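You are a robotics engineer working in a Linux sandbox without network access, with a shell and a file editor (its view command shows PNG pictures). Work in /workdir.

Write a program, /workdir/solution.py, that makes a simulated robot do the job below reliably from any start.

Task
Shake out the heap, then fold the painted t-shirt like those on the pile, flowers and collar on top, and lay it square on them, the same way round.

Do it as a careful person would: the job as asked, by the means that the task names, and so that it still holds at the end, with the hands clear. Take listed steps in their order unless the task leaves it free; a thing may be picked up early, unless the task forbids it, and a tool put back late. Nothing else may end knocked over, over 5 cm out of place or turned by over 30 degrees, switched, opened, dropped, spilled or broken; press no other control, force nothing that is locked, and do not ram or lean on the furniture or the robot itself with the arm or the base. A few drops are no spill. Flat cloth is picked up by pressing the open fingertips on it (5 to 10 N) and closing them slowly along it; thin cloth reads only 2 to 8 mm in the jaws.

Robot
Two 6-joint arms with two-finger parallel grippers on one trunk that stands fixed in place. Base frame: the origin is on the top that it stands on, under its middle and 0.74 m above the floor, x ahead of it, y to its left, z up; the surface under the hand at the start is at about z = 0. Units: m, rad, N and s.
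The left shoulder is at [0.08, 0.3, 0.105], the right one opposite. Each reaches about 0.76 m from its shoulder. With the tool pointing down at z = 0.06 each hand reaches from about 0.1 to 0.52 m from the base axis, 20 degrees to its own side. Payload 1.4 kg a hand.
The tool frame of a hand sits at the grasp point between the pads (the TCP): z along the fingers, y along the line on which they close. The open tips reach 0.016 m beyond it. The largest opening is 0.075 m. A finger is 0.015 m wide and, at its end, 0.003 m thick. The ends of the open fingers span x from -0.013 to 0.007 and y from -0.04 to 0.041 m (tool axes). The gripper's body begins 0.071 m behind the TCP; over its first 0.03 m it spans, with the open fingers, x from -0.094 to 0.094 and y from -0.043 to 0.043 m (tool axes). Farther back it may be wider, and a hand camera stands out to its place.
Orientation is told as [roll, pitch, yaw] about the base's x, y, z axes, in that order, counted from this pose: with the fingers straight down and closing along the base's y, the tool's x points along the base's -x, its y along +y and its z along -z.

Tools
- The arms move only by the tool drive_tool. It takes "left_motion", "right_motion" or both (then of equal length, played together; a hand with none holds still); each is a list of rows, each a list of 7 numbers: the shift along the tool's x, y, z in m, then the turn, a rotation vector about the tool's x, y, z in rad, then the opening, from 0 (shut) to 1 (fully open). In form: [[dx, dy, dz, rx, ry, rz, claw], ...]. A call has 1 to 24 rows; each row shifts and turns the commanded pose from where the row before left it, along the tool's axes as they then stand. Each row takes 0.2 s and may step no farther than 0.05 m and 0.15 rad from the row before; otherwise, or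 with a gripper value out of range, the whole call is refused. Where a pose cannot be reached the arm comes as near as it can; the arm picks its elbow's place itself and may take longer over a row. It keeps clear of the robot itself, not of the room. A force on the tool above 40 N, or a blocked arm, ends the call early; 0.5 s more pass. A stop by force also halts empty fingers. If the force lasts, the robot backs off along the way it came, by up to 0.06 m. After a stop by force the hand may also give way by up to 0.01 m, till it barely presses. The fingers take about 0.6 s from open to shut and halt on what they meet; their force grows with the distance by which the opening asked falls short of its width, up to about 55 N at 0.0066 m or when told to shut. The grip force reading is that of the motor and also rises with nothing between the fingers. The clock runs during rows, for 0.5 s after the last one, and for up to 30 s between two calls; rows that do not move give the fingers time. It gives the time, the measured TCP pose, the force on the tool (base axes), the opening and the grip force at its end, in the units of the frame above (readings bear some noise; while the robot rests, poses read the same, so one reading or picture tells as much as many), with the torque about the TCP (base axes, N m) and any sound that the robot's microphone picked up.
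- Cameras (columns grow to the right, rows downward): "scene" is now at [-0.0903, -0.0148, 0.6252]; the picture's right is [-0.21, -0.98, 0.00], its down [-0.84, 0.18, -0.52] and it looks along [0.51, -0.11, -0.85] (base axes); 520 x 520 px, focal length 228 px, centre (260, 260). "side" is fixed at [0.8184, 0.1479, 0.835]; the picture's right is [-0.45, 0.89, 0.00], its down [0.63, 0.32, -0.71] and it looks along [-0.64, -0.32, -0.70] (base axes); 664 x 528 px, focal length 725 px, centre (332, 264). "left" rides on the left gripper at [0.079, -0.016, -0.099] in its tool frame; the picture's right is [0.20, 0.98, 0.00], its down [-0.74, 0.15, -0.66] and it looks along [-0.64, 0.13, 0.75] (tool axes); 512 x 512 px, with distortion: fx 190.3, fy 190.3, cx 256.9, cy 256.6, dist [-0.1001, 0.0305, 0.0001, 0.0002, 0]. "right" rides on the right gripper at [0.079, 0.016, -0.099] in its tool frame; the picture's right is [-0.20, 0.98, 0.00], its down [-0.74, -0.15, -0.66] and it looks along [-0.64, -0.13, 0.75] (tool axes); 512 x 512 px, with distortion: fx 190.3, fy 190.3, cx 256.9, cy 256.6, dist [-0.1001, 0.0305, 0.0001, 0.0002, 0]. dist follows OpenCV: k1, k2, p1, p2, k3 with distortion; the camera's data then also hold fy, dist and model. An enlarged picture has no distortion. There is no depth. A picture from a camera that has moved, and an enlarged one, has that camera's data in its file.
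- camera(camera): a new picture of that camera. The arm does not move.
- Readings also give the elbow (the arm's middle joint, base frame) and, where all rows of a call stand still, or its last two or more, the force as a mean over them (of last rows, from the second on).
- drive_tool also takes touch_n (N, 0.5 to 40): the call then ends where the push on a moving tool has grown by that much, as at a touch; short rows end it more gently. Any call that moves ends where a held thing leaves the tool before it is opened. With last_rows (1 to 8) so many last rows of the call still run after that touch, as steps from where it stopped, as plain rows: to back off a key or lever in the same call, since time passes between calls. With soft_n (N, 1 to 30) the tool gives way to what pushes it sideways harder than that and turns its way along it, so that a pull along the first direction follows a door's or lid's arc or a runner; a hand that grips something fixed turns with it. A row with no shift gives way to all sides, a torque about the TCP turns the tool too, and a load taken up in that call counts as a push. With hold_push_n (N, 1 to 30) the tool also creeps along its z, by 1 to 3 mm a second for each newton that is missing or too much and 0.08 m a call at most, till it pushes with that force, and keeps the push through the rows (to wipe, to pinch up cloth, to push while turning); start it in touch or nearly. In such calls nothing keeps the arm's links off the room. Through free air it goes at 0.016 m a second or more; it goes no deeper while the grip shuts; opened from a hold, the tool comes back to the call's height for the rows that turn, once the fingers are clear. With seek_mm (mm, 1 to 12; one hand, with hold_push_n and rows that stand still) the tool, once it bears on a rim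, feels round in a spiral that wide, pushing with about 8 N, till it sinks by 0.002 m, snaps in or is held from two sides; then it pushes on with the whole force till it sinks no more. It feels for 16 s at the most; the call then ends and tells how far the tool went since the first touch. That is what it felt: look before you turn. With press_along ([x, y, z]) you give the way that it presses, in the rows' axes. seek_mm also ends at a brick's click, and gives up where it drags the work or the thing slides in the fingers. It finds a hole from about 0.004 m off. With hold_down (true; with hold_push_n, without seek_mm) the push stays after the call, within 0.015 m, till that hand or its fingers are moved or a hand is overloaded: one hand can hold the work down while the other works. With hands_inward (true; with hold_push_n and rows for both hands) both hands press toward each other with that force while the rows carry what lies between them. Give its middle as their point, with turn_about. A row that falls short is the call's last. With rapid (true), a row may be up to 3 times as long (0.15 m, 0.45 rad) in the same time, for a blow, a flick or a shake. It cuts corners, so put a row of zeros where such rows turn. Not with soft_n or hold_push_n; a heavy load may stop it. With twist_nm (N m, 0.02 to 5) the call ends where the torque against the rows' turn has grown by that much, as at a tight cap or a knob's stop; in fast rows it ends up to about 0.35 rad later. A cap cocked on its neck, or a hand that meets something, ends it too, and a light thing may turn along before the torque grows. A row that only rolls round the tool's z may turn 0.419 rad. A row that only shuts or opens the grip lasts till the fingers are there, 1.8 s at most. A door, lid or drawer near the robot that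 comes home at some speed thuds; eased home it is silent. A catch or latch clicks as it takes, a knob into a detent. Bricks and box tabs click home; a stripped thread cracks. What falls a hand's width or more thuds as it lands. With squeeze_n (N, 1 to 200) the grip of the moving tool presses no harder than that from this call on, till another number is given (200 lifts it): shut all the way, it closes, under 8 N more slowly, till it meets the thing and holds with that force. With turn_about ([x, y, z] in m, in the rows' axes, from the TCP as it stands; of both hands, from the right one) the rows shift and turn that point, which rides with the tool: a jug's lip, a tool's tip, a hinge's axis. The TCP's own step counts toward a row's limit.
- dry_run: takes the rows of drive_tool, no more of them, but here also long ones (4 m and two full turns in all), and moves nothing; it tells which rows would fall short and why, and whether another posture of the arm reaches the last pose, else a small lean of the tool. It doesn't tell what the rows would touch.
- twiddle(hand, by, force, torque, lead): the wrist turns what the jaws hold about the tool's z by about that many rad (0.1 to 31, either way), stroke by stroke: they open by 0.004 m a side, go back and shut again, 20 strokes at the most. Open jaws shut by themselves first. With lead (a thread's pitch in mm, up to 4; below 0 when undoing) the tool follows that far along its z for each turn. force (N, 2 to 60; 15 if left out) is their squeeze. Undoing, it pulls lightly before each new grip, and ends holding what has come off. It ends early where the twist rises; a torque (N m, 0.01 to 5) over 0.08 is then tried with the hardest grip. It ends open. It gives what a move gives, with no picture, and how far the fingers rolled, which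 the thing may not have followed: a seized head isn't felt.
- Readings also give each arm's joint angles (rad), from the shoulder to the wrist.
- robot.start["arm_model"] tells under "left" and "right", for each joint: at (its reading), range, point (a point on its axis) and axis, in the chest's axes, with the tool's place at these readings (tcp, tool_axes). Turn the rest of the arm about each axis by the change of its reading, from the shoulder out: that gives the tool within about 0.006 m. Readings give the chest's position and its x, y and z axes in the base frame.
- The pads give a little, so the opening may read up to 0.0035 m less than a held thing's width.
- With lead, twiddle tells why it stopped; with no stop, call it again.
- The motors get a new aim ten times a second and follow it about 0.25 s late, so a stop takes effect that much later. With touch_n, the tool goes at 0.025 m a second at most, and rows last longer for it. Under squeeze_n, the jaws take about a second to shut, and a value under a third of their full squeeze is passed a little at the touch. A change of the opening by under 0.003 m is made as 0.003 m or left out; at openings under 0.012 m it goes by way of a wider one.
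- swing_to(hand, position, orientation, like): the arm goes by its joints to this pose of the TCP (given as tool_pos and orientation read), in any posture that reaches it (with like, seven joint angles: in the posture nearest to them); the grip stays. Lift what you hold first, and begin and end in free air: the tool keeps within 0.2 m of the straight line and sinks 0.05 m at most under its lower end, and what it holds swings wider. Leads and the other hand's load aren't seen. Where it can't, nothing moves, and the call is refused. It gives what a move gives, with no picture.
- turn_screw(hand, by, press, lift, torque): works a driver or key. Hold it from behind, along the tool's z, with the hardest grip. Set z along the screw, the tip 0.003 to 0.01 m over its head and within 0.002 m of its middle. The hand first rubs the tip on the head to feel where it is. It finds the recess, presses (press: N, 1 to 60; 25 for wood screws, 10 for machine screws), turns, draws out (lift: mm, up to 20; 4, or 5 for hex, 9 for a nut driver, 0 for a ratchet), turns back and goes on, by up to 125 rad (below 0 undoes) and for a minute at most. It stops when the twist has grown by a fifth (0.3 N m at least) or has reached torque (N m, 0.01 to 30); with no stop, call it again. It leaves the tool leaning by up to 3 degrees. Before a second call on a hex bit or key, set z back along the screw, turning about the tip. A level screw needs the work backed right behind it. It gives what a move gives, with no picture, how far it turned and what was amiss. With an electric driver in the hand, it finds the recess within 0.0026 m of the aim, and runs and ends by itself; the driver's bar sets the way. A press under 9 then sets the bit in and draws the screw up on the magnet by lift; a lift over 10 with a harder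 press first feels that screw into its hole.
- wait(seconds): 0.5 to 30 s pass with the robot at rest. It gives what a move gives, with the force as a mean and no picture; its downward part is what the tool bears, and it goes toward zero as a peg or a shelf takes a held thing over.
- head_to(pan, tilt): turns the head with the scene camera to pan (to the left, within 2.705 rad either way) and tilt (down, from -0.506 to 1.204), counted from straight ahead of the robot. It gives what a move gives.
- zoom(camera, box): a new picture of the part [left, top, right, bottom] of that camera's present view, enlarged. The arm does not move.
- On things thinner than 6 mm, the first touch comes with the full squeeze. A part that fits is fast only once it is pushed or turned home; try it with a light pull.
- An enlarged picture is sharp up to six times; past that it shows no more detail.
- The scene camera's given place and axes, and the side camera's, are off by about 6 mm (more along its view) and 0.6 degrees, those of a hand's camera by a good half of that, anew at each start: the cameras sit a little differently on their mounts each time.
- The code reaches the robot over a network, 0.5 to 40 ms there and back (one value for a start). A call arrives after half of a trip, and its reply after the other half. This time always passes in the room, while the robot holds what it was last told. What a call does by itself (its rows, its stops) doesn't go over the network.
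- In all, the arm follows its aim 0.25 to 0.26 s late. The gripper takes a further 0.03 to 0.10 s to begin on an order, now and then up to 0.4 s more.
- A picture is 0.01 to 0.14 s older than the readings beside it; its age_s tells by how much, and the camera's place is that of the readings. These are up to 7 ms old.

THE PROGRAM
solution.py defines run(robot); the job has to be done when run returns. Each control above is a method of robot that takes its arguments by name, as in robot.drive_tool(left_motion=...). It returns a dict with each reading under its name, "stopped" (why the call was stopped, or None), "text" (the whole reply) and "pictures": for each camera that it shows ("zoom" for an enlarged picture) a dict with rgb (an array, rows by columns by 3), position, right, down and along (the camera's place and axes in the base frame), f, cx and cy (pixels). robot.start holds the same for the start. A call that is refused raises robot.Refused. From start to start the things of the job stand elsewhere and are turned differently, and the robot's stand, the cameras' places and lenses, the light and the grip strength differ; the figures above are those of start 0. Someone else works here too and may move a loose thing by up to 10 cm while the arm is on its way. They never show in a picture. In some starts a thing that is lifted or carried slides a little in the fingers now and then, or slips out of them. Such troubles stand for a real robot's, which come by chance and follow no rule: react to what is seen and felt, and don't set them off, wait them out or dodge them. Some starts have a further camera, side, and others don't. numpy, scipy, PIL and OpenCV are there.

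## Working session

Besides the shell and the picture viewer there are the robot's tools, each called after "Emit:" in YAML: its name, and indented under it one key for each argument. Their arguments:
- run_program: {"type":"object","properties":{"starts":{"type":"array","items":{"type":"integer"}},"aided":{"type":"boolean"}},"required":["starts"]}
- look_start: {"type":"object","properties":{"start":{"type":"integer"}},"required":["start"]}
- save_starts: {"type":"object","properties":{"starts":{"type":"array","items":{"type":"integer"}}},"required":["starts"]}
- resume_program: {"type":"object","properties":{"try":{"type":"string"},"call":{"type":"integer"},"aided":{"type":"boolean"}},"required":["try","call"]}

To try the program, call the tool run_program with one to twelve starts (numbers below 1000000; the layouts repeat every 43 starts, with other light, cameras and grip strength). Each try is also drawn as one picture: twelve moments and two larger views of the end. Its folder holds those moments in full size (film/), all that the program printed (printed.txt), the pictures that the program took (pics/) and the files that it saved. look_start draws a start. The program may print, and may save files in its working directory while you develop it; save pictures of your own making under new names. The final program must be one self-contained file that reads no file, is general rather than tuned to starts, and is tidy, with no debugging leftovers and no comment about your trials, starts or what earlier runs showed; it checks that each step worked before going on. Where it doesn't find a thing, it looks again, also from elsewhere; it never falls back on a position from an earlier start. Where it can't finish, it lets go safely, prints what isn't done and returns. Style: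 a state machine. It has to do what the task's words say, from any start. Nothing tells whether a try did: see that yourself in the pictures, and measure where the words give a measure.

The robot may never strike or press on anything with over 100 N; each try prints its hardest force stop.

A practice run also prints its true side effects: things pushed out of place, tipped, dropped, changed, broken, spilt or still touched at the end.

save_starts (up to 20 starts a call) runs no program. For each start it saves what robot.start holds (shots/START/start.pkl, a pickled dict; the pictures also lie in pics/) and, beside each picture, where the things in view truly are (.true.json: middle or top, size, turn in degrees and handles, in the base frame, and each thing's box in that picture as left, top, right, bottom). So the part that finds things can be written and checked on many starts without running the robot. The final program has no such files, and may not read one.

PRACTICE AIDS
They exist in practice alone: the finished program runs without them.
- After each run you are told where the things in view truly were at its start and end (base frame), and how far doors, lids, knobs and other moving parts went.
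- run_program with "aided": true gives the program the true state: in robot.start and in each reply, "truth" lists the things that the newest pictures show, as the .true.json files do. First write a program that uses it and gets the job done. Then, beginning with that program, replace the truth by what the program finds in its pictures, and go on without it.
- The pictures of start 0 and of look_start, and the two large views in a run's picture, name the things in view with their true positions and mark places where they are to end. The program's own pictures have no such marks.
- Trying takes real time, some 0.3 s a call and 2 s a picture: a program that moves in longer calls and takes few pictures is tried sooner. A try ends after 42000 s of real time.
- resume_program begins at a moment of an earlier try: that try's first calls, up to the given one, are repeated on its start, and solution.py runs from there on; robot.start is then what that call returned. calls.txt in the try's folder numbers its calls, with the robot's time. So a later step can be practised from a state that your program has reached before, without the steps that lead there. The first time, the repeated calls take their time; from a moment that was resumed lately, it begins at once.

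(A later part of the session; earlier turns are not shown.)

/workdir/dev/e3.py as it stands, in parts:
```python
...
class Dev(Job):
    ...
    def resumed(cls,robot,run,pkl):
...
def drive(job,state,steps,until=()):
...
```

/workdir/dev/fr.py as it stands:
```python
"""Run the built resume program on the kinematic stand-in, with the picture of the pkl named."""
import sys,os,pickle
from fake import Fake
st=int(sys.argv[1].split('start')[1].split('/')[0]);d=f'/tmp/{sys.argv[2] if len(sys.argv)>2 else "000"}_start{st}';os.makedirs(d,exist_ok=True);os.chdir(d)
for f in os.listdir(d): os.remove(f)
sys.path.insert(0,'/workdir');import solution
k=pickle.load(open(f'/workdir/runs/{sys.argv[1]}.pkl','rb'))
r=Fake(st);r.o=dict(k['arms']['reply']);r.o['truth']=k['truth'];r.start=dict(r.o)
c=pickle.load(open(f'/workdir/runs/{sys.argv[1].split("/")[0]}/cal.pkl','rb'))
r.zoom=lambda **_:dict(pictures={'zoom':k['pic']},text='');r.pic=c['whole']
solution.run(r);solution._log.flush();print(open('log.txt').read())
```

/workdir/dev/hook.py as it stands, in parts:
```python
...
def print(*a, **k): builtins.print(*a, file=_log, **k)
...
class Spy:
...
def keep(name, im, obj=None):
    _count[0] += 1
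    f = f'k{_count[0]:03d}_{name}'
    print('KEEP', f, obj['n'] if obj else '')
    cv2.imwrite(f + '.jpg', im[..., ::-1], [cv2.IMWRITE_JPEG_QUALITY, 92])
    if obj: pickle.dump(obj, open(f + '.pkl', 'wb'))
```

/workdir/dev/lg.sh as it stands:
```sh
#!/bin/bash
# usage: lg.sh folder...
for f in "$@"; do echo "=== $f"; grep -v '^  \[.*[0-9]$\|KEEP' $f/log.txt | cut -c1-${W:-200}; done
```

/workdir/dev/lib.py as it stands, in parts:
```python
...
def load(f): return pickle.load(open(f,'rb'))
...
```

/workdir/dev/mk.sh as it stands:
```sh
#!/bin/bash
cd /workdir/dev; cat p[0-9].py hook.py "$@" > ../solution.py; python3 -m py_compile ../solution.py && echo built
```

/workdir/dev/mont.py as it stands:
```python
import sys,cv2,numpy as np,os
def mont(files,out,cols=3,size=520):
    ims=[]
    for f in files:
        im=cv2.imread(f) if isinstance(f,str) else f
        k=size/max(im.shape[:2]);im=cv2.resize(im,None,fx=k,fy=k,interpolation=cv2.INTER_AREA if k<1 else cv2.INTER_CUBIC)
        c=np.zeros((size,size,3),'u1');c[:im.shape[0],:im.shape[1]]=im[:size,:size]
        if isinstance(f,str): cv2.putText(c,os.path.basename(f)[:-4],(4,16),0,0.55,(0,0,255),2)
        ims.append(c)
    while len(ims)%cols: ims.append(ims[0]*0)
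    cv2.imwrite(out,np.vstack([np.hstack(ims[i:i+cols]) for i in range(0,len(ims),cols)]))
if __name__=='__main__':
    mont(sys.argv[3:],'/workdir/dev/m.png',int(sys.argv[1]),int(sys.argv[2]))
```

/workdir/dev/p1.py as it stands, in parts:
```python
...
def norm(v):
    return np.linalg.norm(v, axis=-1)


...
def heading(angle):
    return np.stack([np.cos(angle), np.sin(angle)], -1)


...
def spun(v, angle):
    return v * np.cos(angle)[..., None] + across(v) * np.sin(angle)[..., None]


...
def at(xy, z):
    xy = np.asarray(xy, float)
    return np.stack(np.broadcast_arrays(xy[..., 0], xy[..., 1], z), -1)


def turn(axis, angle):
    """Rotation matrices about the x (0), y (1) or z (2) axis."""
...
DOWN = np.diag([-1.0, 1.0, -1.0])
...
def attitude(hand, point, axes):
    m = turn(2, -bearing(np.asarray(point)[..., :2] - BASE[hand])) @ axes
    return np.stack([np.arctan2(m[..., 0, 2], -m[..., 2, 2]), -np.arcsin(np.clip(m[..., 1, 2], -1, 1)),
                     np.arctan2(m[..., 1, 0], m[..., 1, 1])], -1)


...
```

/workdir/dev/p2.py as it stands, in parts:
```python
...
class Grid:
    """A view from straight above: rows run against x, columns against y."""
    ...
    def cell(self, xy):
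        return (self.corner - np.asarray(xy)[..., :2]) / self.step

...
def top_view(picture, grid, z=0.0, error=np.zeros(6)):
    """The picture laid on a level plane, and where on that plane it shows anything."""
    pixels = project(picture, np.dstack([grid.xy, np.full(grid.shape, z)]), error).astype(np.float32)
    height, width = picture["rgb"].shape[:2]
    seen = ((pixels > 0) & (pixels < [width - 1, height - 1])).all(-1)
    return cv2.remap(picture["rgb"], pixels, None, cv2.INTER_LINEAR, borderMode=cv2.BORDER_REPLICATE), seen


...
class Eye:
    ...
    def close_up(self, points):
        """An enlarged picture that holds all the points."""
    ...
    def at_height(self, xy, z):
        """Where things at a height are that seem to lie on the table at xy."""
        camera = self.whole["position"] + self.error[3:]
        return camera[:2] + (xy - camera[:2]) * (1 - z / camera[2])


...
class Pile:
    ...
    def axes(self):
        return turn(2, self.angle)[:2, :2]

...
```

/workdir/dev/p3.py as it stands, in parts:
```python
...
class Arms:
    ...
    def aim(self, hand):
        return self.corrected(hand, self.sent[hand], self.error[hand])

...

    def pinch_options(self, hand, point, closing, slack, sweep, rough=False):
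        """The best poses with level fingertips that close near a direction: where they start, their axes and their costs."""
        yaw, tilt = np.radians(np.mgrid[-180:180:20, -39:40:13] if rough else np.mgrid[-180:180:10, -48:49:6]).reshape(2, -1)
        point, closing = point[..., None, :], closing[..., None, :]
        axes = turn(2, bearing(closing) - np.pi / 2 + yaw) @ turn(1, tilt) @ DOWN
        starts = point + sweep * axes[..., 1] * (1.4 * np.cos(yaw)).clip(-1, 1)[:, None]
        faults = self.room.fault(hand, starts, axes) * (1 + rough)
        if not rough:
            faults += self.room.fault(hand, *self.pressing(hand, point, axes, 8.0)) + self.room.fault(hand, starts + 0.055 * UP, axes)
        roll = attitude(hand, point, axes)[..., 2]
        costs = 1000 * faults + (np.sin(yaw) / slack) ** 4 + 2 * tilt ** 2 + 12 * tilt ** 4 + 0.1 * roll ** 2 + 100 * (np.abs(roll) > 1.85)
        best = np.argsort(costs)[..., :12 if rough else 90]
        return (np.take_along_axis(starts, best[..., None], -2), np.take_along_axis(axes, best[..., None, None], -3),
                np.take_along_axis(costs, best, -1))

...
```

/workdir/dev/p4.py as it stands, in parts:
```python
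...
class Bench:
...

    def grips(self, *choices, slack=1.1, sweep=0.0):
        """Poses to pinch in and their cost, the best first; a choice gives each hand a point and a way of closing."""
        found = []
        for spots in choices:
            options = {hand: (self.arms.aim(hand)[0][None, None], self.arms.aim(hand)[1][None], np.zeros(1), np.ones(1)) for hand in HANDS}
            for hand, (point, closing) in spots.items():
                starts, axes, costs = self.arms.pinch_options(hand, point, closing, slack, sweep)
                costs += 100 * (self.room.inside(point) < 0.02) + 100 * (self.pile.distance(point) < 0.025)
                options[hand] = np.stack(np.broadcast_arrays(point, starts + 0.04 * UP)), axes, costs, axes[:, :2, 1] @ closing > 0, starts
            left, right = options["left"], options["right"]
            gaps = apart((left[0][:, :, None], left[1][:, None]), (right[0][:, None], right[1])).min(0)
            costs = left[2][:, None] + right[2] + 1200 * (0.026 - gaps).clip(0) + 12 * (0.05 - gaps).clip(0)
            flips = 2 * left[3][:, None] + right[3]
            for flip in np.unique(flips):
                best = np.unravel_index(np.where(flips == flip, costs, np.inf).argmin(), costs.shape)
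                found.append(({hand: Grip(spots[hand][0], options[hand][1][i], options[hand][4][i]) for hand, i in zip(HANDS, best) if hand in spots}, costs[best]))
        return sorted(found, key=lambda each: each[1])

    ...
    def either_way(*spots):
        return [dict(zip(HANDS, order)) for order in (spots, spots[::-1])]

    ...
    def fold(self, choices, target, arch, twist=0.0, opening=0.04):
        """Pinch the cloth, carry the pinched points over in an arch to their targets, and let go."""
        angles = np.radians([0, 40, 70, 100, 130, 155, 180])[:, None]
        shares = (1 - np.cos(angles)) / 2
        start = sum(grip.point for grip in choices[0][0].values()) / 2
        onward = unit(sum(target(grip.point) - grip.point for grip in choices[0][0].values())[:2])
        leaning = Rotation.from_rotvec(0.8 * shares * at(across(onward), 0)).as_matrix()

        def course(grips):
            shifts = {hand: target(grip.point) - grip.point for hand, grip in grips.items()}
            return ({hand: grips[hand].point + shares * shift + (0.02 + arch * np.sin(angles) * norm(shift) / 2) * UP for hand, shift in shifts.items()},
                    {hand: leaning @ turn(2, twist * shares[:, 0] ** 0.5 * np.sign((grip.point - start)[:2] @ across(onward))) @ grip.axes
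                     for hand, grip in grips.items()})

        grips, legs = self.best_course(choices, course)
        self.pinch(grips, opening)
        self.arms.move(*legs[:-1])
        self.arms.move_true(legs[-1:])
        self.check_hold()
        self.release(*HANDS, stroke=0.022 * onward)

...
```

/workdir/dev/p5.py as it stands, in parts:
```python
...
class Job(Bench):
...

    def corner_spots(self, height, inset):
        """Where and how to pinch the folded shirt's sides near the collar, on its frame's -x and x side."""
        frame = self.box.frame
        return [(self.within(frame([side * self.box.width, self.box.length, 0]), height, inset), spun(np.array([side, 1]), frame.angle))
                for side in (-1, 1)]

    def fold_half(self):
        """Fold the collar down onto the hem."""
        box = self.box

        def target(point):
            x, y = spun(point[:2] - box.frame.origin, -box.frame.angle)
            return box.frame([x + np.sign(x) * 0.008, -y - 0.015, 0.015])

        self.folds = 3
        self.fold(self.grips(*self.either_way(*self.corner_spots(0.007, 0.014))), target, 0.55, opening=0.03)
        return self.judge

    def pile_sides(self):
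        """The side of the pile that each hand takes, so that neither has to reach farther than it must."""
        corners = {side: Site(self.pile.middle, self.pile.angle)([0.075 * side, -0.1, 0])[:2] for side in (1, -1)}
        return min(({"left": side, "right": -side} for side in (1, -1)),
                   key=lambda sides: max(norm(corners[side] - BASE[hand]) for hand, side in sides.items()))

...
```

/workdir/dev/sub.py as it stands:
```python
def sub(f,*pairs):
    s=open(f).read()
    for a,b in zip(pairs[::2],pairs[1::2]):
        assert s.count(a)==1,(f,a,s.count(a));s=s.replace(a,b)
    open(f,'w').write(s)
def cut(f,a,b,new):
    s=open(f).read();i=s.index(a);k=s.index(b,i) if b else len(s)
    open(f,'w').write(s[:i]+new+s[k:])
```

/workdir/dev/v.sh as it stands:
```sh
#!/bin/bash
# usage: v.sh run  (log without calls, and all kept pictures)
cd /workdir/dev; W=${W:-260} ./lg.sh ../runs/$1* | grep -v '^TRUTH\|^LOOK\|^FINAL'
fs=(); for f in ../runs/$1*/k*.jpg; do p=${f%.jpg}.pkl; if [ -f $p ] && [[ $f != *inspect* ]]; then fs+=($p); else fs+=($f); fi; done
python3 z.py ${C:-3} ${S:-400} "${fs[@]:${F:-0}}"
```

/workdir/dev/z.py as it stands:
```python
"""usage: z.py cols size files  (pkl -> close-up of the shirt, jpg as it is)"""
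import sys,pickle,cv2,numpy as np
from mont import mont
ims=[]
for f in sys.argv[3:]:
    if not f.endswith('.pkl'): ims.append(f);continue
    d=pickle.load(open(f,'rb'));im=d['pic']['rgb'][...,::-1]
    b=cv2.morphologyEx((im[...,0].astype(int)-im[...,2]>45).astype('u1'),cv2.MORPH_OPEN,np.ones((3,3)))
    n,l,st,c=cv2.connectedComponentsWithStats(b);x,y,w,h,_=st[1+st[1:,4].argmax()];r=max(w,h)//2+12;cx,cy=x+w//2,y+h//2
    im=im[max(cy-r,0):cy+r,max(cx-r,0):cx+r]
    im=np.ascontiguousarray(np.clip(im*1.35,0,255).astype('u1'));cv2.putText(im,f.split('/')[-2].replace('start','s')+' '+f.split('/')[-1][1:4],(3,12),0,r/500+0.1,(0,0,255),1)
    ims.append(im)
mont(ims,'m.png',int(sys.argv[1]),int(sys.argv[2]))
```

```bash
cd /workdir/dev && F=1 C=3 S=480 ./v.sh 040 | grep -v "^ \[\|WAYS"; grep -A1 FINAL ../runs/040*/log.txt; grep "drive_tool" ../runs/040*/log.txt | cut -c1-200
```

```text
=== ../runs/040_start21
STATE judge call 144 t 0 wall 2
BOX [0.294 0.02 ] 29.0 [0.184 0.42  0.922]
STATE fold_half call 145 t 0 wall 4
  course 0.7 29.7 0.011 [[0.0, -0.0, 0.5], [0.3, -0.1, -0.3]]
PINCH {'left': (array([0.274, 0.222]), array([ 0.  , -0.  ,  0.46])), 'right': (array([0.16 , 0.156]), array([ 0.3 , -0.09, -0.27]))}
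  faults [0.005] {'left': array([0.42, 0.15, 0.47]), 'right': array([0.29, 0.08, 0.47])}
  faults [0.011] {'left': array([0.7 , 0.15, 0.47]), 'right': array([0.56, 0.14, 0.47])}
ATT [array([0.9, 0.3, 0. ]), array([ 0.9, -0.3,  0. ])]
STATE inspect call 158 t 259.9 wall 227
  own [array([-0.12 ,  0.072,  0.034]), array([0.077, 0.084, 0.047]), array([ 0.023, -0.004,  0.046]), array([-0.068,  0.08 ,  0.043]), array([-0.003,  0.095,  0.062])]
FINAL {'name': 'painted t-shirt', 'centre': [0.643, 0.206, 0.05], 'corners': [[0.741, 0.3, 0.017], [0.507, 0.254, 0.068], [0.555, 0.096, 0.079], [0.748, 0.155, 0.034]], 'top_z': 0.087, 'own_corners': [[0.748, 0.155, 0.034], [0.552, 0.129, 0.047], [0.599, 0.22, 0.046], [0.696, 0.143, 0.043]], 'lies_open': 0.32, 'neck': [0.633, 0.124, 0.062]} 
  own [array([-0.12 ,  0.072,  0.034]), array([0.077, 0.084, 0.047]), array([ 0.023, -0.004,  0.046]), array([-0.068,  0.08 ,  0.043]), array([-0.003,  0.095,  0.062])]
  [146 drive_tool wall 5 dt 238.8 t 238.8] L [0.2766, 0.2154, 0.077] F[1.0, 0.0, 2.1] w 0.0303 R [0.1745, 0.1543, 0.0681] F[-2.0, -6.5, -3.0] w 0.0296
  [147 drive_tool wall 17 dt 1.8 t 240.6] L [0.2705, 0.2152, 0.0196] F[0.9, 0.8, 10.2] w 0.0303 R [0.1697, 0.1545, 0.0292] F[-0.9, -2.7, 13.5] w 0.0296
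  [148 drive_tool wall 32 dt 2.3 t 242.9] L [0.2682, 0.2129, 0.0194] F[-0.2, -0.1, 10.3] w 0.0041 R [0.1703, 0.1568, 0.0293] F[-0.3, 0.5, 14.6] w 0.0033
  [149 drive_tool wall 16 dt 1.4 t 244.3] L [0.2669, 0.2161, 0.0419] F[-0.7, 0.0, -0.4] w 0.0037 R [0.1695, 0.1518, 0.0376] F[0.8, 4.1, 0.0] w 0.003
  [150 drive_tool wall 38 dt 4.3 t 248.6] L [0.4031, 0.1601, 0.4704] F[0.0, -0.2, 0.5] w 0.0037 R [0.3014, 0.0677, 0.4636] F[-3.5, -1.6, -4.9] w 0.003
  [152 drive_tool wall 30 dt 3.2 t 251.8] L [0.6856, 0.1559, 0.4624] F[-6.8, 1.0, -4.8] w 0.0037 R [0.5547, 0.1269, 0.4634] F[4.3, 2.3, 3.0] w 0.003
  [154 drive_tool wall 33 dt 3.4 t 255.2] L [0.6687, 0.3373, 0.252] F[4.3, 1.5, 1.7] w 0.0037 R [0.5278, 0.2947, 0.2463] F[-1.7, -4.0, -0.4] w 0.003
  [156 drive_tool wall 29 dt 2.7 t 257.9] L [0.6903, 0.1608, 0.0887] F[-1.2, 0.8, -0.6] w 0.0033 R [0.5543, 0.1346, 0.0928] F[1.1, 0.4, 0.4] w 0.0026
  [158 drive_tool wall 18 dt 2.0 t 259.9] L [0.6668, 0.154, 0.1361] F[7.6, -2.0, 1.0] w 0.0296 R [0.5423, 0.0815, 0.1361] F[1.6, 1.1, -0.5] w 0.03
  [159 drive_tool wall 4 dt 1.7 t 261.6] L [0.3592, 0.3214, 0.1723] F[0.6, 0.6, -0.1] w 0.0296 R [0.5782, -0.2017, 0.1704] F[-4.1, -0.2, -1.4] w 0.03
```

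View /workdir/dev/m.png

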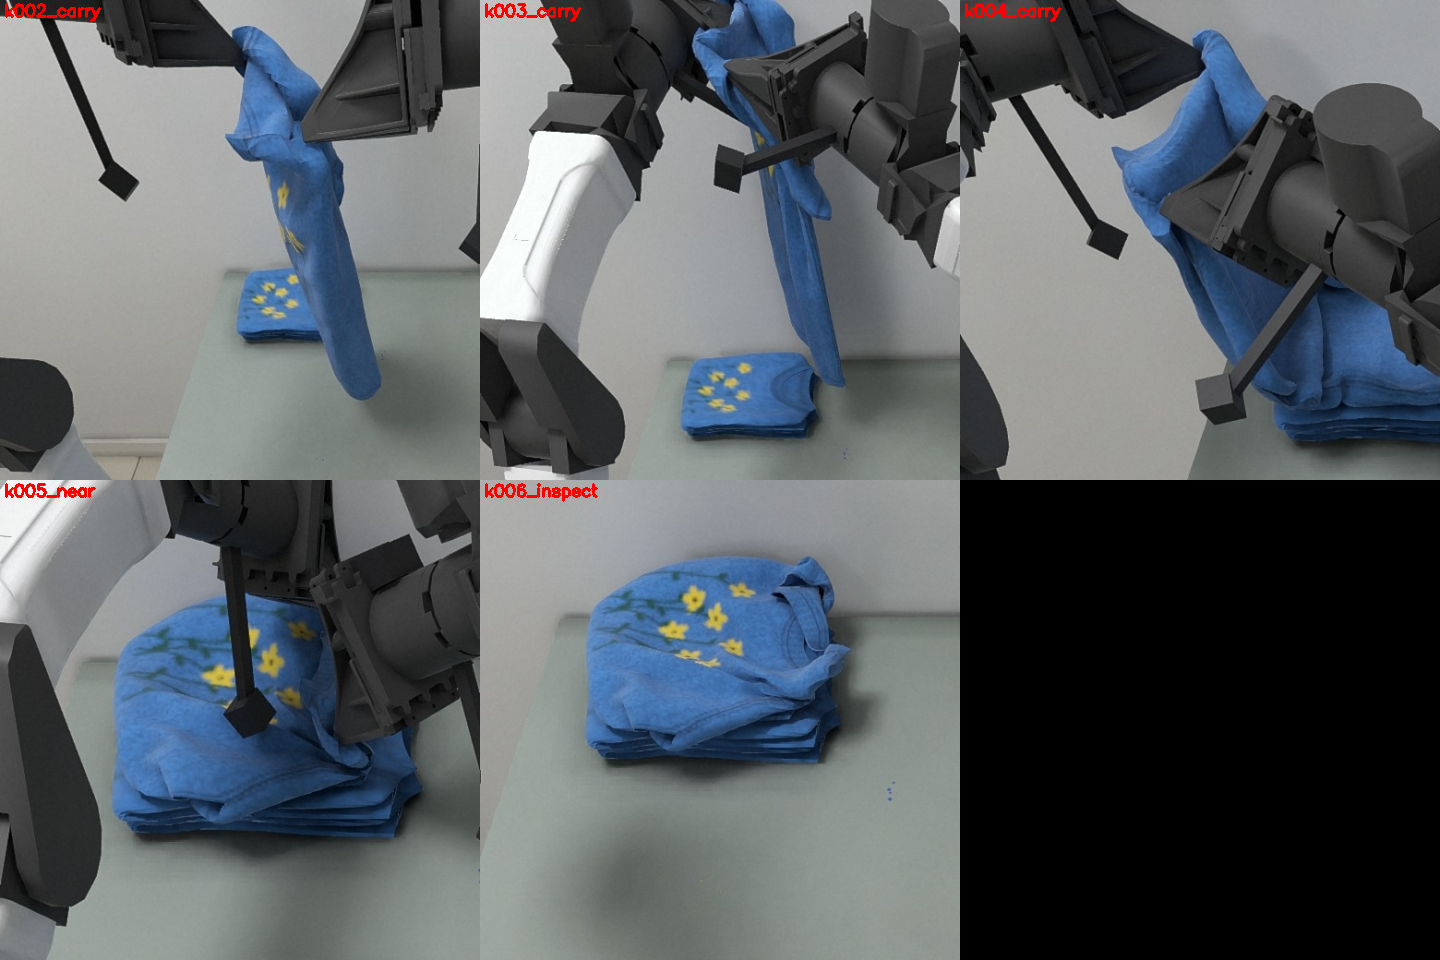

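```bash
cd /workdir/dev && cat > /tmp/ed.py <<'E'
import sys;sys.path.insert(0,'.')
from sub import *
sub('p3.py','def pinch_options(self, hand, point, closing, slack, sweep, rough=False):','def pinch_options(self, hand, point, closing, slack, sweep, rough=False, dip=0.0):',
'''@ turn(1, tilt) @ DOWN
        starts = point + sweep * axes[..., 1] * (1.4 * np.cos(yaw)).clip(-1, 1)[:, None]''','''@ turn(1, tilt) @ turn(0, -dip * np.sign(np.cos(yaw))) @ DOWN
        starts = point + sweep * at(axes[..., 1], 0) * (1.4 * np.cos(yaw)).clip(-1, 1)[:, None]''')
sub('p4.py','def grips(self, *choices, slack=1.1, sweep=0.0):','def grips(self, *choices, slack=1.1, sweep=0.0, dip=0.0):','closing, slack, sweep)\n','closing, slack, sweep, dip=dip)\n')
sub('p5.py','-y - 0.015, 0.015]','-y + 0.028, 0.015]')
E
python3 /tmp/ed.py; cat > r.py <<'E'
CAMS=()
class T(Dev):
    def release(s,*h,**k):
        if s.state=='fold_half':
            print('ATT',[attitude(x,*s.arms.aim(x)).round(1) for x in h]);s.near()
        super().release(*h,**k)
    def near(s):
        keep('near',s.eye.close_up([at(s.box.frame.origin-0.1*s.collar,0.03)+[x,y,0] for x in(-.13,.13) for y in(-.13,.13)])['rgb'])
def run(robot):
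    job=T.resumed(Spy(robot),'038_start21','k004_judge')
    drive(job,job.judge,3,('stack',))
E
./mk.sh e3.py r.py
```

```text
built
```

Emit:
resume_program:
  try: "038_start21"
  call: 143
  aided: true

```text
start 21: the program ran to its end; ended at 255 s after 11 calls; force stops 0; side effects: none; picture: runs/041_start21/film.png
truly, at the start (base frame, m): painted t-shirt middle [0.194, 0.111, 0.028], its own corners (two of the hem, then the upper outer ends) [[0.147, 0.065, 0.002], [0.237, 0.048, 0.002], [0.276, 0.061, 0.001], [0.1, 0.112, 0.001]], the middle of its top edge [0.26, 0.188, 0.002], 20% lying open; folded blue t-shirt middle [0.613, 0.212, 0.031], turned -176.0 degrees; folded blue t-shirt middle [0.619, 0.207, 0.01], turned -178.0 degrees
truly, at the end (base frame, m): painted t-shirt middle [0.349, -0.073, 0.015], its own corners (two of the hem, then the upper outer ends) [[0.393, -0.146, 0.019], [0.359, -0.188, 0.014], [0.339, -0.101, 0.011], [0.419, -0.012, 0.006]], the middle of its top edge [0.364, -0.115, 0.041], 27% lying open; folded blue t-shirt middle [0.617, 0.208, 0.031], turned -176.0 degrees; folded blue t-shirt middle [0.623, 0.204, 0.01], turned -179.0 degrees; teal painted ornament middle [0.522, -0.405, 0.59], turned 180.0 degrees; pink painted ornament middle [0.412, -0.405, 0.56], turned -110.0 degrees
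```

```bash
cd /workdir/dev && F=1 C=3 S=480 ./v.sh 041; grep "KEEP\|TRUTH" ../runs/041*/log.txt
```

```text
=== ../runs/041_start21
STATE judge call 144 t 0 wall 2
BOX [0.294 0.02 ] 29.0 [0.184 0.42  0.922]
STATE fold_half call 145 t 0 wall 4
  course 0.7 4.0 0.0 [[0.0, -0.0, 0.5], [0.3, -0.1, -0.3]]
  course 2.7 1.6 0.048 [[-0.0, -0.3, 1.4], [0.5, -0.2, -0.4]]
PINCH {'left': (array([0.274, 0.222]), array([ 0.  , -0.  ,  0.46])), 'right': (array([0.16 , 0.158]), array([ 0.3 , -0.09, -0.27]))}
ATT [array([0.4, 0. , 0. ]), array([ 0.4, -1.1, -0.8])]
STATE judge call 153 t 250.9 wall 130
BOX [ 0.359 -0.07 ] 205.0 [0.207 0.204 0.923]
TRUTH [[0.394, -0.138, 0.021], [0.36, -0.185, 0.016], [0.212, 0.117, 0.005], [0.265, 0.176, 0.016]] [0.193, 0.196, 0.002] 0.49 0.036
KEEP k001_judge 145
KEEP k002_near 
TRUTH [[0.393, -0.146, 0.019], [0.359, -0.188, 0.014], [0.339, -0.101, 0.011], [0.419, -0.012, 0.006]] [0.364, -0.115, 0.041] 0.27 0.067
KEEP k003_judge 155
```

View /workdir/dev/m.png

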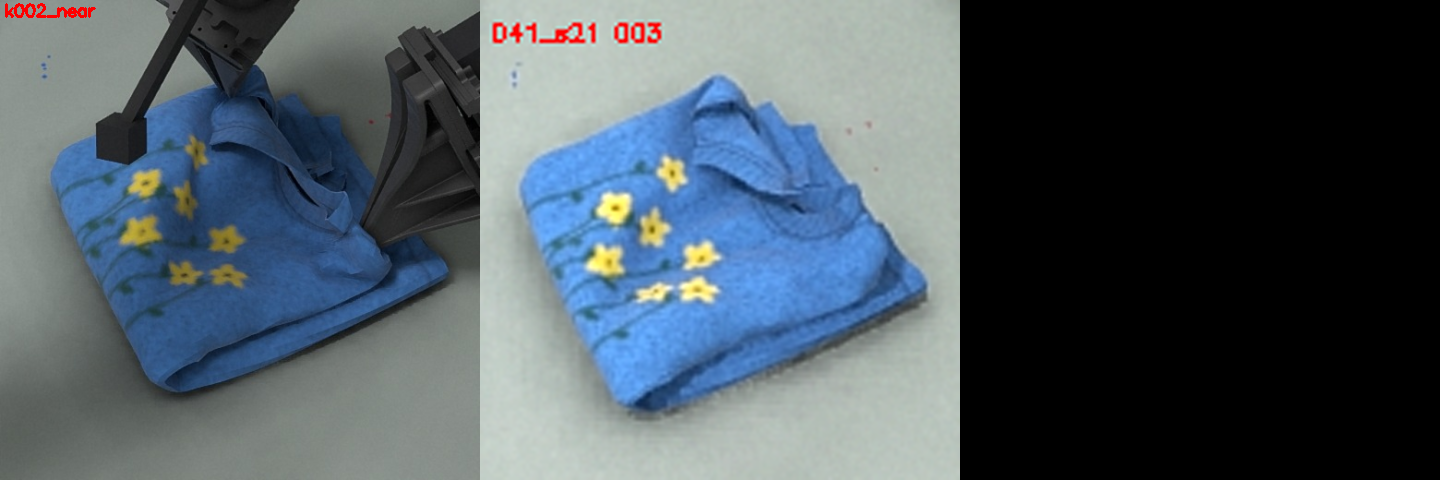

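```bash
cd /workdir/dev && cat > /tmp/ed.py <<'E'
import sys;sys.path.insert(0,'.')
from sub import *
cut('p5.py','    def corner_spots(','    def pile_sides','''    def fold_half(self):
        """Fold the collar down onto the hem, by the two ends of the neckline."""
        frame, spots = self.box.frame, []
        rim = spun(self.eye.at_height(self.sight.rim, 0.003) - frame.origin, -frame.angle)
        for side in (-1, 1):
            x, y = max(rim[np.abs(side * rim[:, 0] - 0.055) < 0.03], key=lambda point: point[1])
            spots.append((frame([x + side * 0.005, y - 0.017, 0]), spun(np.array([side, 0.6]), frame.angle)))
        beside = (spots[0][0] + spots[1][0])[:2] / 2 @ heading(frame.angle)

        def target(point):
            return frame([1.06 * (point[:2] @ heading(frame.angle) - beside), -self.box.length, 0.015])

        self.folds = 3
        self.fold(self.grips(*self.either_way(*spots)), target, 0.55, opening=0.03)
        return self.judge

''')
sub('p4.py','stroke=0.022 * onward','stroke=0.015 * onward')
E
python3 /tmp/ed.py; sed -i "s/CAMS=()/CAMS=('fold_half',)/" r.py; ./mk.sh e3.py r.py;  timeout 300 python3 fr.py 038_start21/k004_judge | grep -v '^  \[.*[0-9]$\|drive_tool' | cut -c1-200 | head -14
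```

```text
built
STATE judge call 144 t 0 wall 2
TRUTH [[0.394, -0.138, 0.021], [0.36, -0.185, 0.016], [0.212, 0.117, 0.005], [0.265, 0.176, 0.016]] [0.193, 0.196, 0.002] 0.49 0.036
LOOK judge 6.4 area 0.074 pile [0.623 0.218] 184
KEEP k001_judge 145
BOX [0.294 0.02 ] 29.0 [0.184 0.42  0.921]
STATE fold_half call 145 t 0 wall 2
  course 3.2 6.5 0.0 [[-0.3, -0.1, 0.3], [0.6, -0.1, -0.1]]
  course 7.7 4.0 0.0 [[-0.1, -0.1, 1.0], [0.5, -0.7, -0.8]]
PINCH {'left': (array([0.243, 0.226]), array([-0.3 , -0.1 ,  0.31])), 'right': (array([0.157, 0.166]), array([ 0.62, -0.1 , -0.13]))}
KEEP k002_cams 
ATT [array([ 0.8,  0.3, -0. ]), array([ 0. , -0.9, -0.9])]
KEEP k003_near 
KEEP k004_cams 
STATE judge call 157 t 15.9 wall 3
```

Emit:
resume_program:
  try: "038_start21"
  call: 143
  aided: true

```text
start 21: the program ran to its end; ended at 258 s after 16 calls; force stops 0; side effects: none; picture: runs/042_start21/film.png
truly, at the start (base frame, m): painted t-shirt middle [0.194, 0.111, 0.028], its own corners (two of the hem, then the upper outer ends) [[0.147, 0.065, 0.002], [0.237, 0.048, 0.002], [0.276, 0.061, 0.001], [0.1, 0.112, 0.001]], the middle of its top edge [0.26, 0.188, 0.002], 20% lying open; folded blue t-shirt middle [0.613, 0.212, 0.031], turned -176.0 degrees; folded blue t-shirt middle [0.619, 0.207, 0.01], turned -178.0 degrees
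truly, at the end (base frame, m): painted t-shirt middle [0.367, -0.118, 0.014], its own corners (two of the hem, then the upper outer ends) [[0.392, -0.137, 0.015], [0.364, -0.18, 0.006], [0.372, -0.17, 0.019], [0.396, -0.141, 0.012]], the middle of its top edge [0.428, -0.234, 0.002], 30% lying open; folded blue t-shirt middle [0.617, 0.208, 0.031], turned -176.0 degrees; folded blue t-shirt middle [0.623, 0.204, 0.01], turned -179.0 degrees; teal painted ornament middle [0.522, -0.405, 0.59], turned 180.0 degrees; pink painted ornament middle [0.412, -0.405, 0.56], turned -110.0 degrees
```

```bash
cd /workdir/dev && F=1 C=4 S=400 ./v.sh 042; grep "KEEP\|TRUTH\|drive_tool" ../runs/042*/log.txt | cut -c1-170
```

```text
=== ../runs/042_start21
STATE judge call 144 t 0 wall 2
BOX [0.294 0.02 ] 29.0 [0.184 0.42  0.922]
STATE fold_half call 145 t 0 wall 4
  course 3.2 6.5 0.0 [[-0.3, -0.1, 0.3], [0.6, -0.1, -0.1]]
  course 7.7 4.0 0.0 [[-0.1, -0.1, 1.0], [0.5, -0.7, -0.8]]
PINCH {'left': (array([0.243, 0.226]), array([-0.3 , -0.1 ,  0.31])), 'right': (array([0.157, 0.166]), array([ 0.62, -0.1 , -0.13]))}
ATT [array([ 0.8,  0.3, -0. ]), array([-0. , -0.9, -0.9])]
STATE judge call 157 t 252.1 wall 119
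BOX [ 0.379 -0.122] 29.0 [0.191 0.242 0.937]
TRUTH [[0.394, -0.138, 0.021], [0.36, -0.185, 0.016], [0.212, 0.117, 0.005], [0.265, 0.176, 0.016]] [0.193, 0.196, 0.002] 0.49 0.036
KEEP k001_judge 145
  [146 drive_tool wall 4 dt 238.8 t 238.8] L [0.248, 0.2166, 0.0754] F[0.0, 0.3, 1.6] w 0.0303 R [0.1724, 0.1596, 0.0645] F[-1.6, -3.8, -1.9] w 0.0296
  [147 drive_tool wall 12 dt 1.8 t 240.6] L [0.2483, 0.2145, 0.0202] F[2.0, -0.4, 11.8] w 0.0303 R [0.1643, 0.1651, 0.0265] F[0.2, -1.6, 12.9] w 0.0296
  [148 drive_tool wall 22 dt 2.3 t 242.9] L [0.2457, 0.2127, 0.0199] F[1.4, -0.8, 10.6] w 0.0037 R [0.1672, 0.1697, 0.0266] F[-0.5, 0.4, 11.7] w 0.003
  [149 drive_tool wall 12 dt 1.4 t 244.3] L [0.2405, 0.2173, 0.0414] F[0.9, -0.6, -1.1] w 0.003 R [0.1648, 0.161, 0.0328] F[0.1, -0.7, -1.8] w 0.003
KEEP k002_cams 
  [152 drive_tool wall 37 dt 5.0 t 249.3] L [0.4334, -0.1068, 0.0951] F[1.9, -0.9, 0.8] w 0.003 R [0.3468, -0.1798, 0.0904] F[2.9, 0.6, 0.7] w 0.0015
  [153 drive_tool wall 9 dt 1.1 t 250.4] L [0.4361, -0.1308, 0.0519] F[-0.9, 0.9, 0.4] w 0.003 R [0.3503, -0.2059, 0.0434] F[1.3, 0.3, 1.2] w 0.0015
KEEP k003_near 
KEEP k004_cams 
  [157 drive_tool wall 14 dt 1.7 t 252.1] L [0.4371, -0.1328, 0.055] F[0.2, -1.1, 0.5] w 0.0296 R [0.3463, -0.2071, 0.0453] F[-1.3, 1.4, -0.4] w 0.0303
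  [158 drive_tool wall 20 dt 5.4 t 257.5] L [0.359, 0.2695, 0.1689] F[-1.9, 0.5, -1.4] w 0.0296 R [0.5784, -0.1956, 0.1689] F[2.5, 1.1, 1.0] w 0.0303
  [159 drive_tool wall 1 dt 0.9 t 258.4] L [0.3577, 0.3236, 0.1768] F[-2.2, -0.9, -2.7] w 0.0296 R [0.5783, -0.1987, 0.1703] F[-0.4, 0.4, -0.3] w 0.0303
TRUTH [[0.392, -0.137, 0.015], [0.364, -0.18, 0.006], [0.372, -0.17, 0.019], [0.396, -0.141, 0.012]] [0.428, -0.234, 0.002] 0.3 0.039
KEEP k005_judge 160
```

View /workdir/dev/m.png

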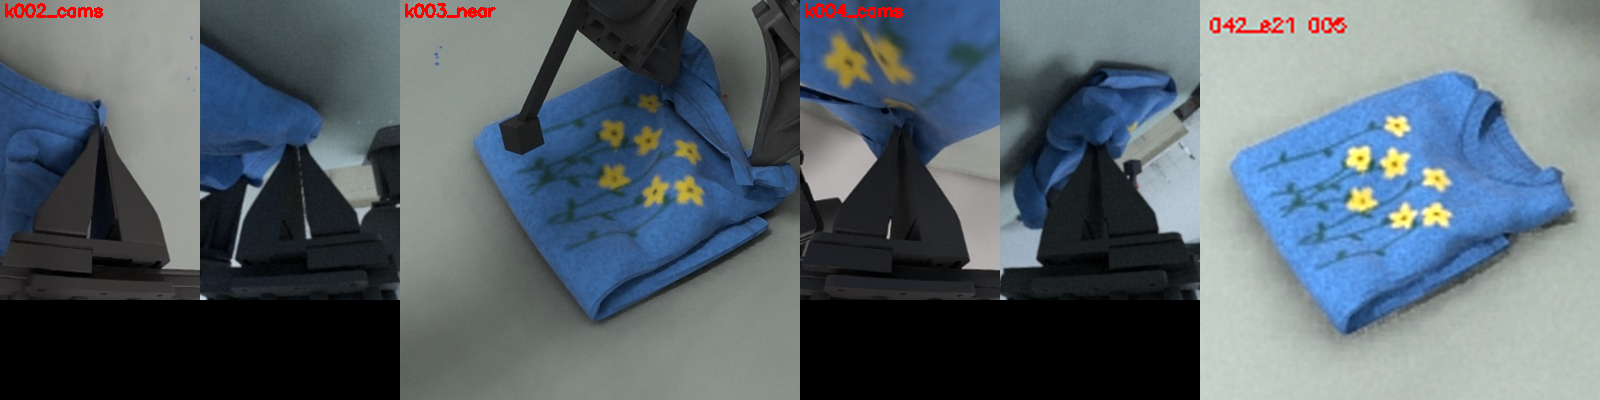

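```bash
cd /workdir/dev && ls ../runs/042_start21/pics; cat lib.py | head -20; cat > rect.py <<'E'
"""usage: rect.py run cx cy half z pics...  (rectified pictures with a 5 cm grid)"""
exec(open('lib.py').read())
import sys,json
from mont import mont
run=sys.argv[1];cx,cy,h,z=map(float,sys.argv[2:6]);err=load(f'../runs/{run}/cal.pkl')['err'];g=Grid((cx-h,cx+h),(cy-h,cy+h),h/260);ims=[]
for n in sys.argv[6:]:
    p=json.load(open(f'../runs/{run}/pics/{n}.json'));p={k:np.array(v) if isinstance(v,list) else v for k,v in p.items()};p['rgb']=cv2.imread(f'../runs/{run}/pics/{n}.png')
    im=np.clip(top_view(p,g,z,err)[0]*1.4,0,255).astype('u1')
    for x in np.arange(0,0.8,0.05):
        for y in np.arange(-0.5,0.5,0.05):
            c=g.cell(np.array([x,y]))[::-1].astype(int).tolist();cv2.circle(im,c,2,(0,0,255),-1)
            if round(x*20)%2==0 and round(y*20)%2==0: cv2.putText(im,'%.1f,%.1f'%(x,y),c,0,0.35,(0,0,0),1)
    ims.append(im)
mont(ims,'m.png',3,520)
E
```

```text
175_zoom.json
175_zoom.png
176_zoom.json
176_zoom.png
182_left.json
182_left.png
183_right.json
183_right.png
186_zoom.json
186_zoom.png
187_left.json
187_left.png
188_right.json
188_right.png
193_zoom.json
193_zoom.png
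import pickle,sys,glob,json,os
for f in sorted(glob.glob('/workdir/dev/p[0-9].py')): exec(open(f).read())
from mont import mont
np.set_printoptions(precision=3,suppress=True,linewidth=200)
def mkeye(run):
    d=pickle.load(open(run+'/cal.pkl','rb'));e=Eye.__new__(Eye)
    e.error,e.table_blue,e.whole=d['err'],d['tb'],d['whole'];r=d['room'];e.room=Room(r['normals'],r['offsets'],r['walled'])
    return e
def load(f): return pickle.load(open(f,'rb'))
def start_of(r): return int(r.rstrip('/').split('start')[-1])
def true_pile(s): return max([t for t in json.load(open(f'/workdir/shots/{s}/pics/000_scene.true.json'))['things'] if t['name'].startswith('folded')],key=lambda t:t['centre'][2])
```

```bash
cd /workdir/dev && python3 rect.py 042_start21 0.38 -0.11 0.2 0.015 176_zoom 186_zoom 193_zoom; grep -A1 "15[2378] drive" ../runs/042*/log.txt | grep lag
```

```text
  [lag [-1. -2. -2.] [-7. -6.  3.] tip [ 0.435 -0.118  0.084] [ 0.344 -0.167  0.078] 0
  [lag [ 1. -1. -6.] [-11.  -6.   2.] tip [ 0.441 -0.138  0.04 ] [ 0.35  -0.191  0.035] 0
  [lag [-0.  1. -6.] [-6. -5.  3.] tip [ 0.442 -0.14   0.043] [ 0.345 -0.192  0.037] 0
```

View /workdir/dev/m.png

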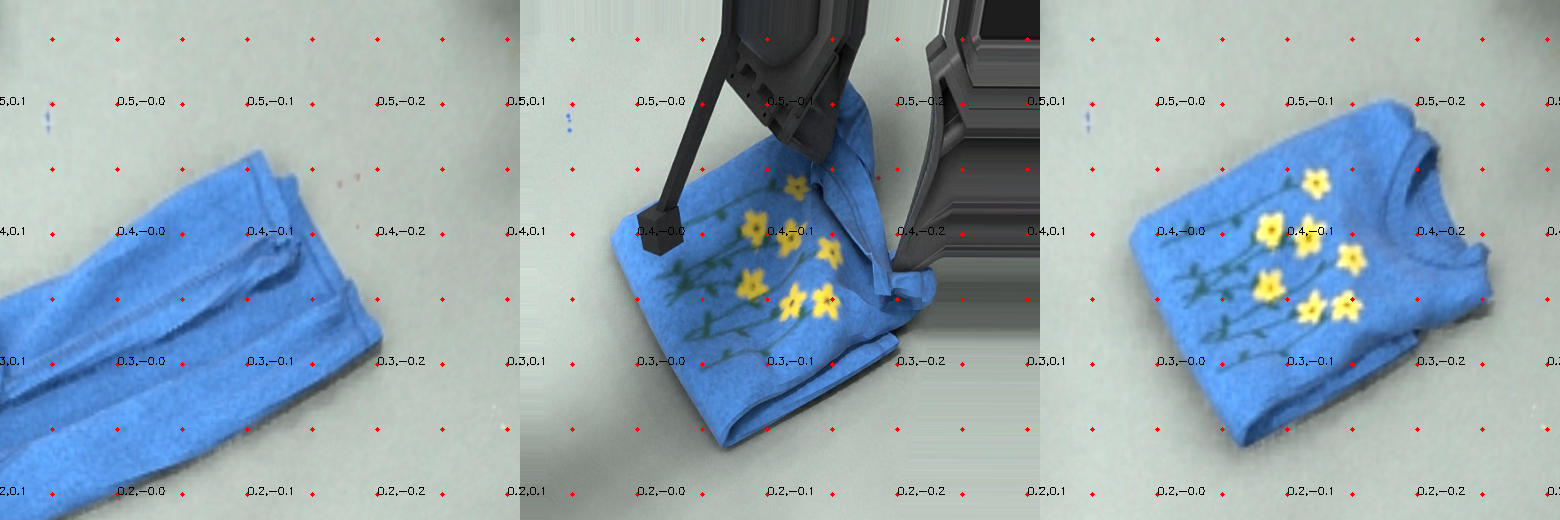

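```bash
cd /workdir/dev && sed -i 's/ - beside), -self.box.length, 0.015\])/ - beside), 0.055 - self.box.length, 0.025])/' p5.py && sed -i "s/CAMS=('fold_half',)/CAMS=()/" r.py && ./mk.sh e3.py r.py
```

```text
built
```

Emit:
resume_program:
  try: "038_start21"
  call: 143
  aided: true

```text
start 21: the program ran to its end; ended at 254 s after 11 calls; force stops 0; side effects: none; picture: runs/043_start21/film.png
truly, at the start (base frame, m): painted t-shirt middle [0.194, 0.111, 0.028], its own corners (two of the hem, then the upper outer ends) [[0.147, 0.065, 0.002], [0.237, 0.048, 0.002], [0.276, 0.061, 0.001], [0.1, 0.112, 0.001]], the middle of its top edge [0.26, 0.188, 0.002], 20% lying open; folded blue t-shirt middle [0.613, 0.212, 0.031], turned -176.0 degrees; folded blue t-shirt middle [0.619, 0.207, 0.01], turned -178.0 degrees
truly, at the end (base frame, m): painted t-shirt middle [0.35, -0.087, 0.018], its own corners (two of the hem, then the upper outer ends) [[0.39, -0.135, 0.018], [0.361, -0.178, 0.013], [0.352, -0.12, 0.019], [0.422, -0.147, 0.009]], the middle of its top edge [0.361, -0.116, 0.047], 24% lying open; folded blue t-shirt middle [0.617, 0.208, 0.031], turned -176.0 degrees; folded blue t-shirt middle [0.623, 0.204, 0.01], turned -179.0 degrees; teal painted ornament middle [0.522, -0.405, 0.59], turned 180.0 degrees; pink painted ornament middle [0.412, -0.405, 0.56], turned -110.0 degrees
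```

```bash
cd /workdir/dev && F=1 ./v.sh 043; grep "KEEP\|TRUTH\|drive_tool" ../runs/043*/log.txt | cut -c1-170;  python3 rect.py 043_start21 0.38 -0.11 0.17 0.015 $(ls ../runs/043*/pics | grep zoom.png | tail -2 | sed 's/.png//')
```

```text
=== ../runs/043_start21
STATE judge call 144 t 0 wall 3
BOX [0.294 0.02 ] 29.0 [0.184 0.42  0.922]
STATE fold_half call 145 t 0 wall 5
  course 3.2 5.1 0.0 [[-0.3, -0.1, 0.3], [0.6, -0.1, -0.1]]
  course 7.7 3.5 0.0 [[-0.1, -0.1, 1.0], [0.5, -0.7, -0.8]]
PINCH {'left': (array([0.243, 0.226]), array([-0.3 , -0.1 ,  0.31])), 'right': (array([0.157, 0.166]), array([ 0.62, -0.1 , -0.13]))}
ATT [array([ 0.4,  0.3, -0.4]), array([ 0.2, -0.9, -0.9])]
STATE judge call 153 t 252.1 wall 116
BOX [ 0.359 -0.079] 207.0 [0.209 0.2   0.872]
TRUTH [[0.394, -0.138, 0.021], [0.36, -0.185, 0.016], [0.212, 0.117, 0.005], [0.265, 0.176, 0.016]] [0.193, 0.196, 0.002] 0.49 0.036
KEEP k001_judge 145
  [146 drive_tool wall 3 dt 239.3 t 239.3] L [0.2481, 0.2162, 0.0756] F[-1.1, 0.9, 1.3] w 0.0303 R [0.1742, 0.1591, 0.0642] F[-2.6, -5.2, -2.4] w 0.0296
  [147 drive_tool wall 9 dt 1.8 t 241.1] L [0.2477, 0.2147, 0.0203] F[3.4, -0.3, 11.2] w 0.0303 R [0.1639, 0.1667, 0.0267] F[-0.3, -2.8, 12.7] w 0.0296
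  [148 drive_tool wall 19 dt 2.3 t 243.4] L [0.2453, 0.2131, 0.0198] F[2.1, -1.2, 11.7] w 0.0037 R [0.1665, 0.1699, 0.0271] F[0.0, -1.7, 12.0] w 0.003
  [149 drive_tool wall 12 dt 1.4 t 244.8] L [0.2407, 0.2178, 0.0412] F[-1.2, -0.5, -1.2] w 0.0037 R [0.1638, 0.16, 0.0317] F[1.0, -1.3, -1.5] w 0.0026
  [150 drive_tool wall 45 dt 4.4 t 249.2] L [0.4038, -0.0697, 0.1067] F[5.4, -2.3, 1.8] w 0.0033 R [0.3207, -0.1378, 0.0905] F[-1.2, 0.7, -0.2] w 0.0022
  [151 drive_tool wall 10 dt 1.2 t 250.4] L [0.4162, -0.0834, 0.0628] F[3.3, -2.4, 1.8] w 0.0033 R [0.3243, -0.1576, 0.0504] F[1.6, -0.1, 0.7] w 0.0022
KEEP k002_near 
  [153 drive_tool wall 11 dt 1.7 t 252.1] L [0.4164, -0.0752, 0.0838] F[-1.3, -0.1, -2.1] w 0.0303 R [0.3272, -0.172, 0.079] F[-4.0, 1.1, -1.3] w 0.0303
  [154 drive_tool wall 6 dt 2.0 t 254.1] L [0.3597, 0.3215, 0.1754] F[3.3, -0.3, 1.9] w 0.0303 R [0.575, -0.2031, 0.1749] F[-6.7, -2.1, -3.1] w 0.0303
TRUTH [[0.39, -0.135, 0.018], [0.361, -0.178, 0.013], [0.352, -0.12, 0.019], [0.422, -0.147, 0.009]] [0.361, -0.116, 0.047] 0.24 0.072
KEEP k003_judge 155
```

View /workdir/dev/m.png

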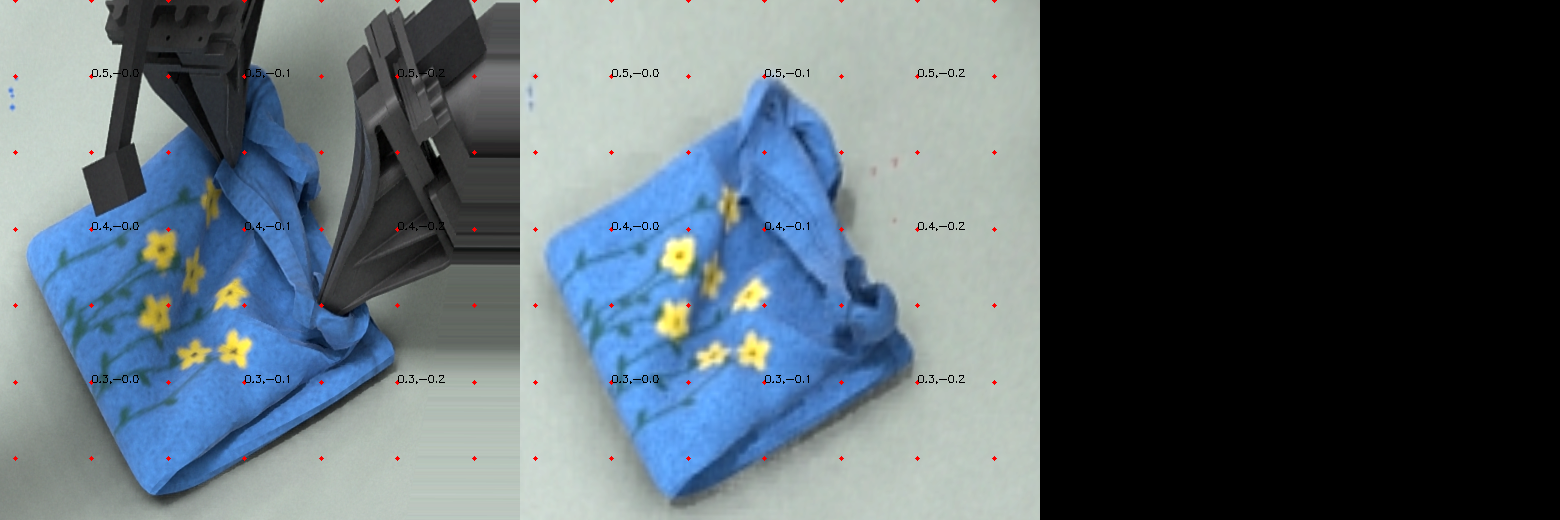

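```bash
cd /workdir/dev && cat > /tmp/ed.py <<'E'
import sys;sys.path.insert(0,'.')
from sub import *
sub('p4.py','''        angles = np.radians([0, 40, 70, 100, 130, 155, 180])[:, None]
        shares = (1 - np.cos(angles)) / 2
''','''        shares, rises = np.array([(0, 0), (0.1, 0.6), (0.32, 1), (0.56, 0.9), (0.77, 0.5), (0.9, 0.2), (1, 0)]).T[..., None]
''','arch * np.sin(angles) * norm(shift) / 2','arch * rises * norm(shift) / 2','stroke=0.015 * onward','stroke=0.01 * onward')
sub('p5.py','0.055 - self.box.length, 0.025]','0.045 - self.box.length, 0.065]')
E
python3 /tmp/ed.py; ./mk.sh e3.py r.py
```

```text
built
```

Emit:
resume_program:
  try: "038_start21"
  call: 143
  aided: true

```text
start 21: the program ran to its end; ended at 255 s after 11 calls; force stops 0; side effects: none; picture: runs/044_start21/film.png
truly, at the start (base frame, m): painted t-shirt middle [0.194, 0.111, 0.028], its own corners (two of the hem, then the upper outer ends) [[0.147, 0.065, 0.002], [0.237, 0.048, 0.002], [0.276, 0.061, 0.001], [0.1, 0.112, 0.001]], the middle of its top edge [0.26, 0.188, 0.002], 20% lying open; folded blue t-shirt middle [0.613, 0.212, 0.031], turned -176.0 degrees; folded blue t-shirt middle [0.619, 0.207, 0.01], turned -178.0 degrees
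truly, at the end (base frame, m): painted t-shirt middle [0.37, -0.099, 0.015], its own corners (two of the hem, then the upper outer ends) [[0.389, -0.145, 0.016], [0.355, -0.184, 0.007], [0.375, -0.138, 0.027], [0.382, -0.131, 0.017]], the middle of its top edge [0.434, -0.198, 0.002], 29% lying open; folded blue t-shirt middle [0.617, 0.208, 0.031], turned -176.0 degrees; folded blue t-shirt middle [0.623, 0.204, 0.01], turned -179.0 degrees; teal painted ornament middle [0.522, -0.405, 0.59], turned 180.0 degrees; pink painted ornament middle [0.412, -0.405, 0.56], turned -110.0 degrees
```

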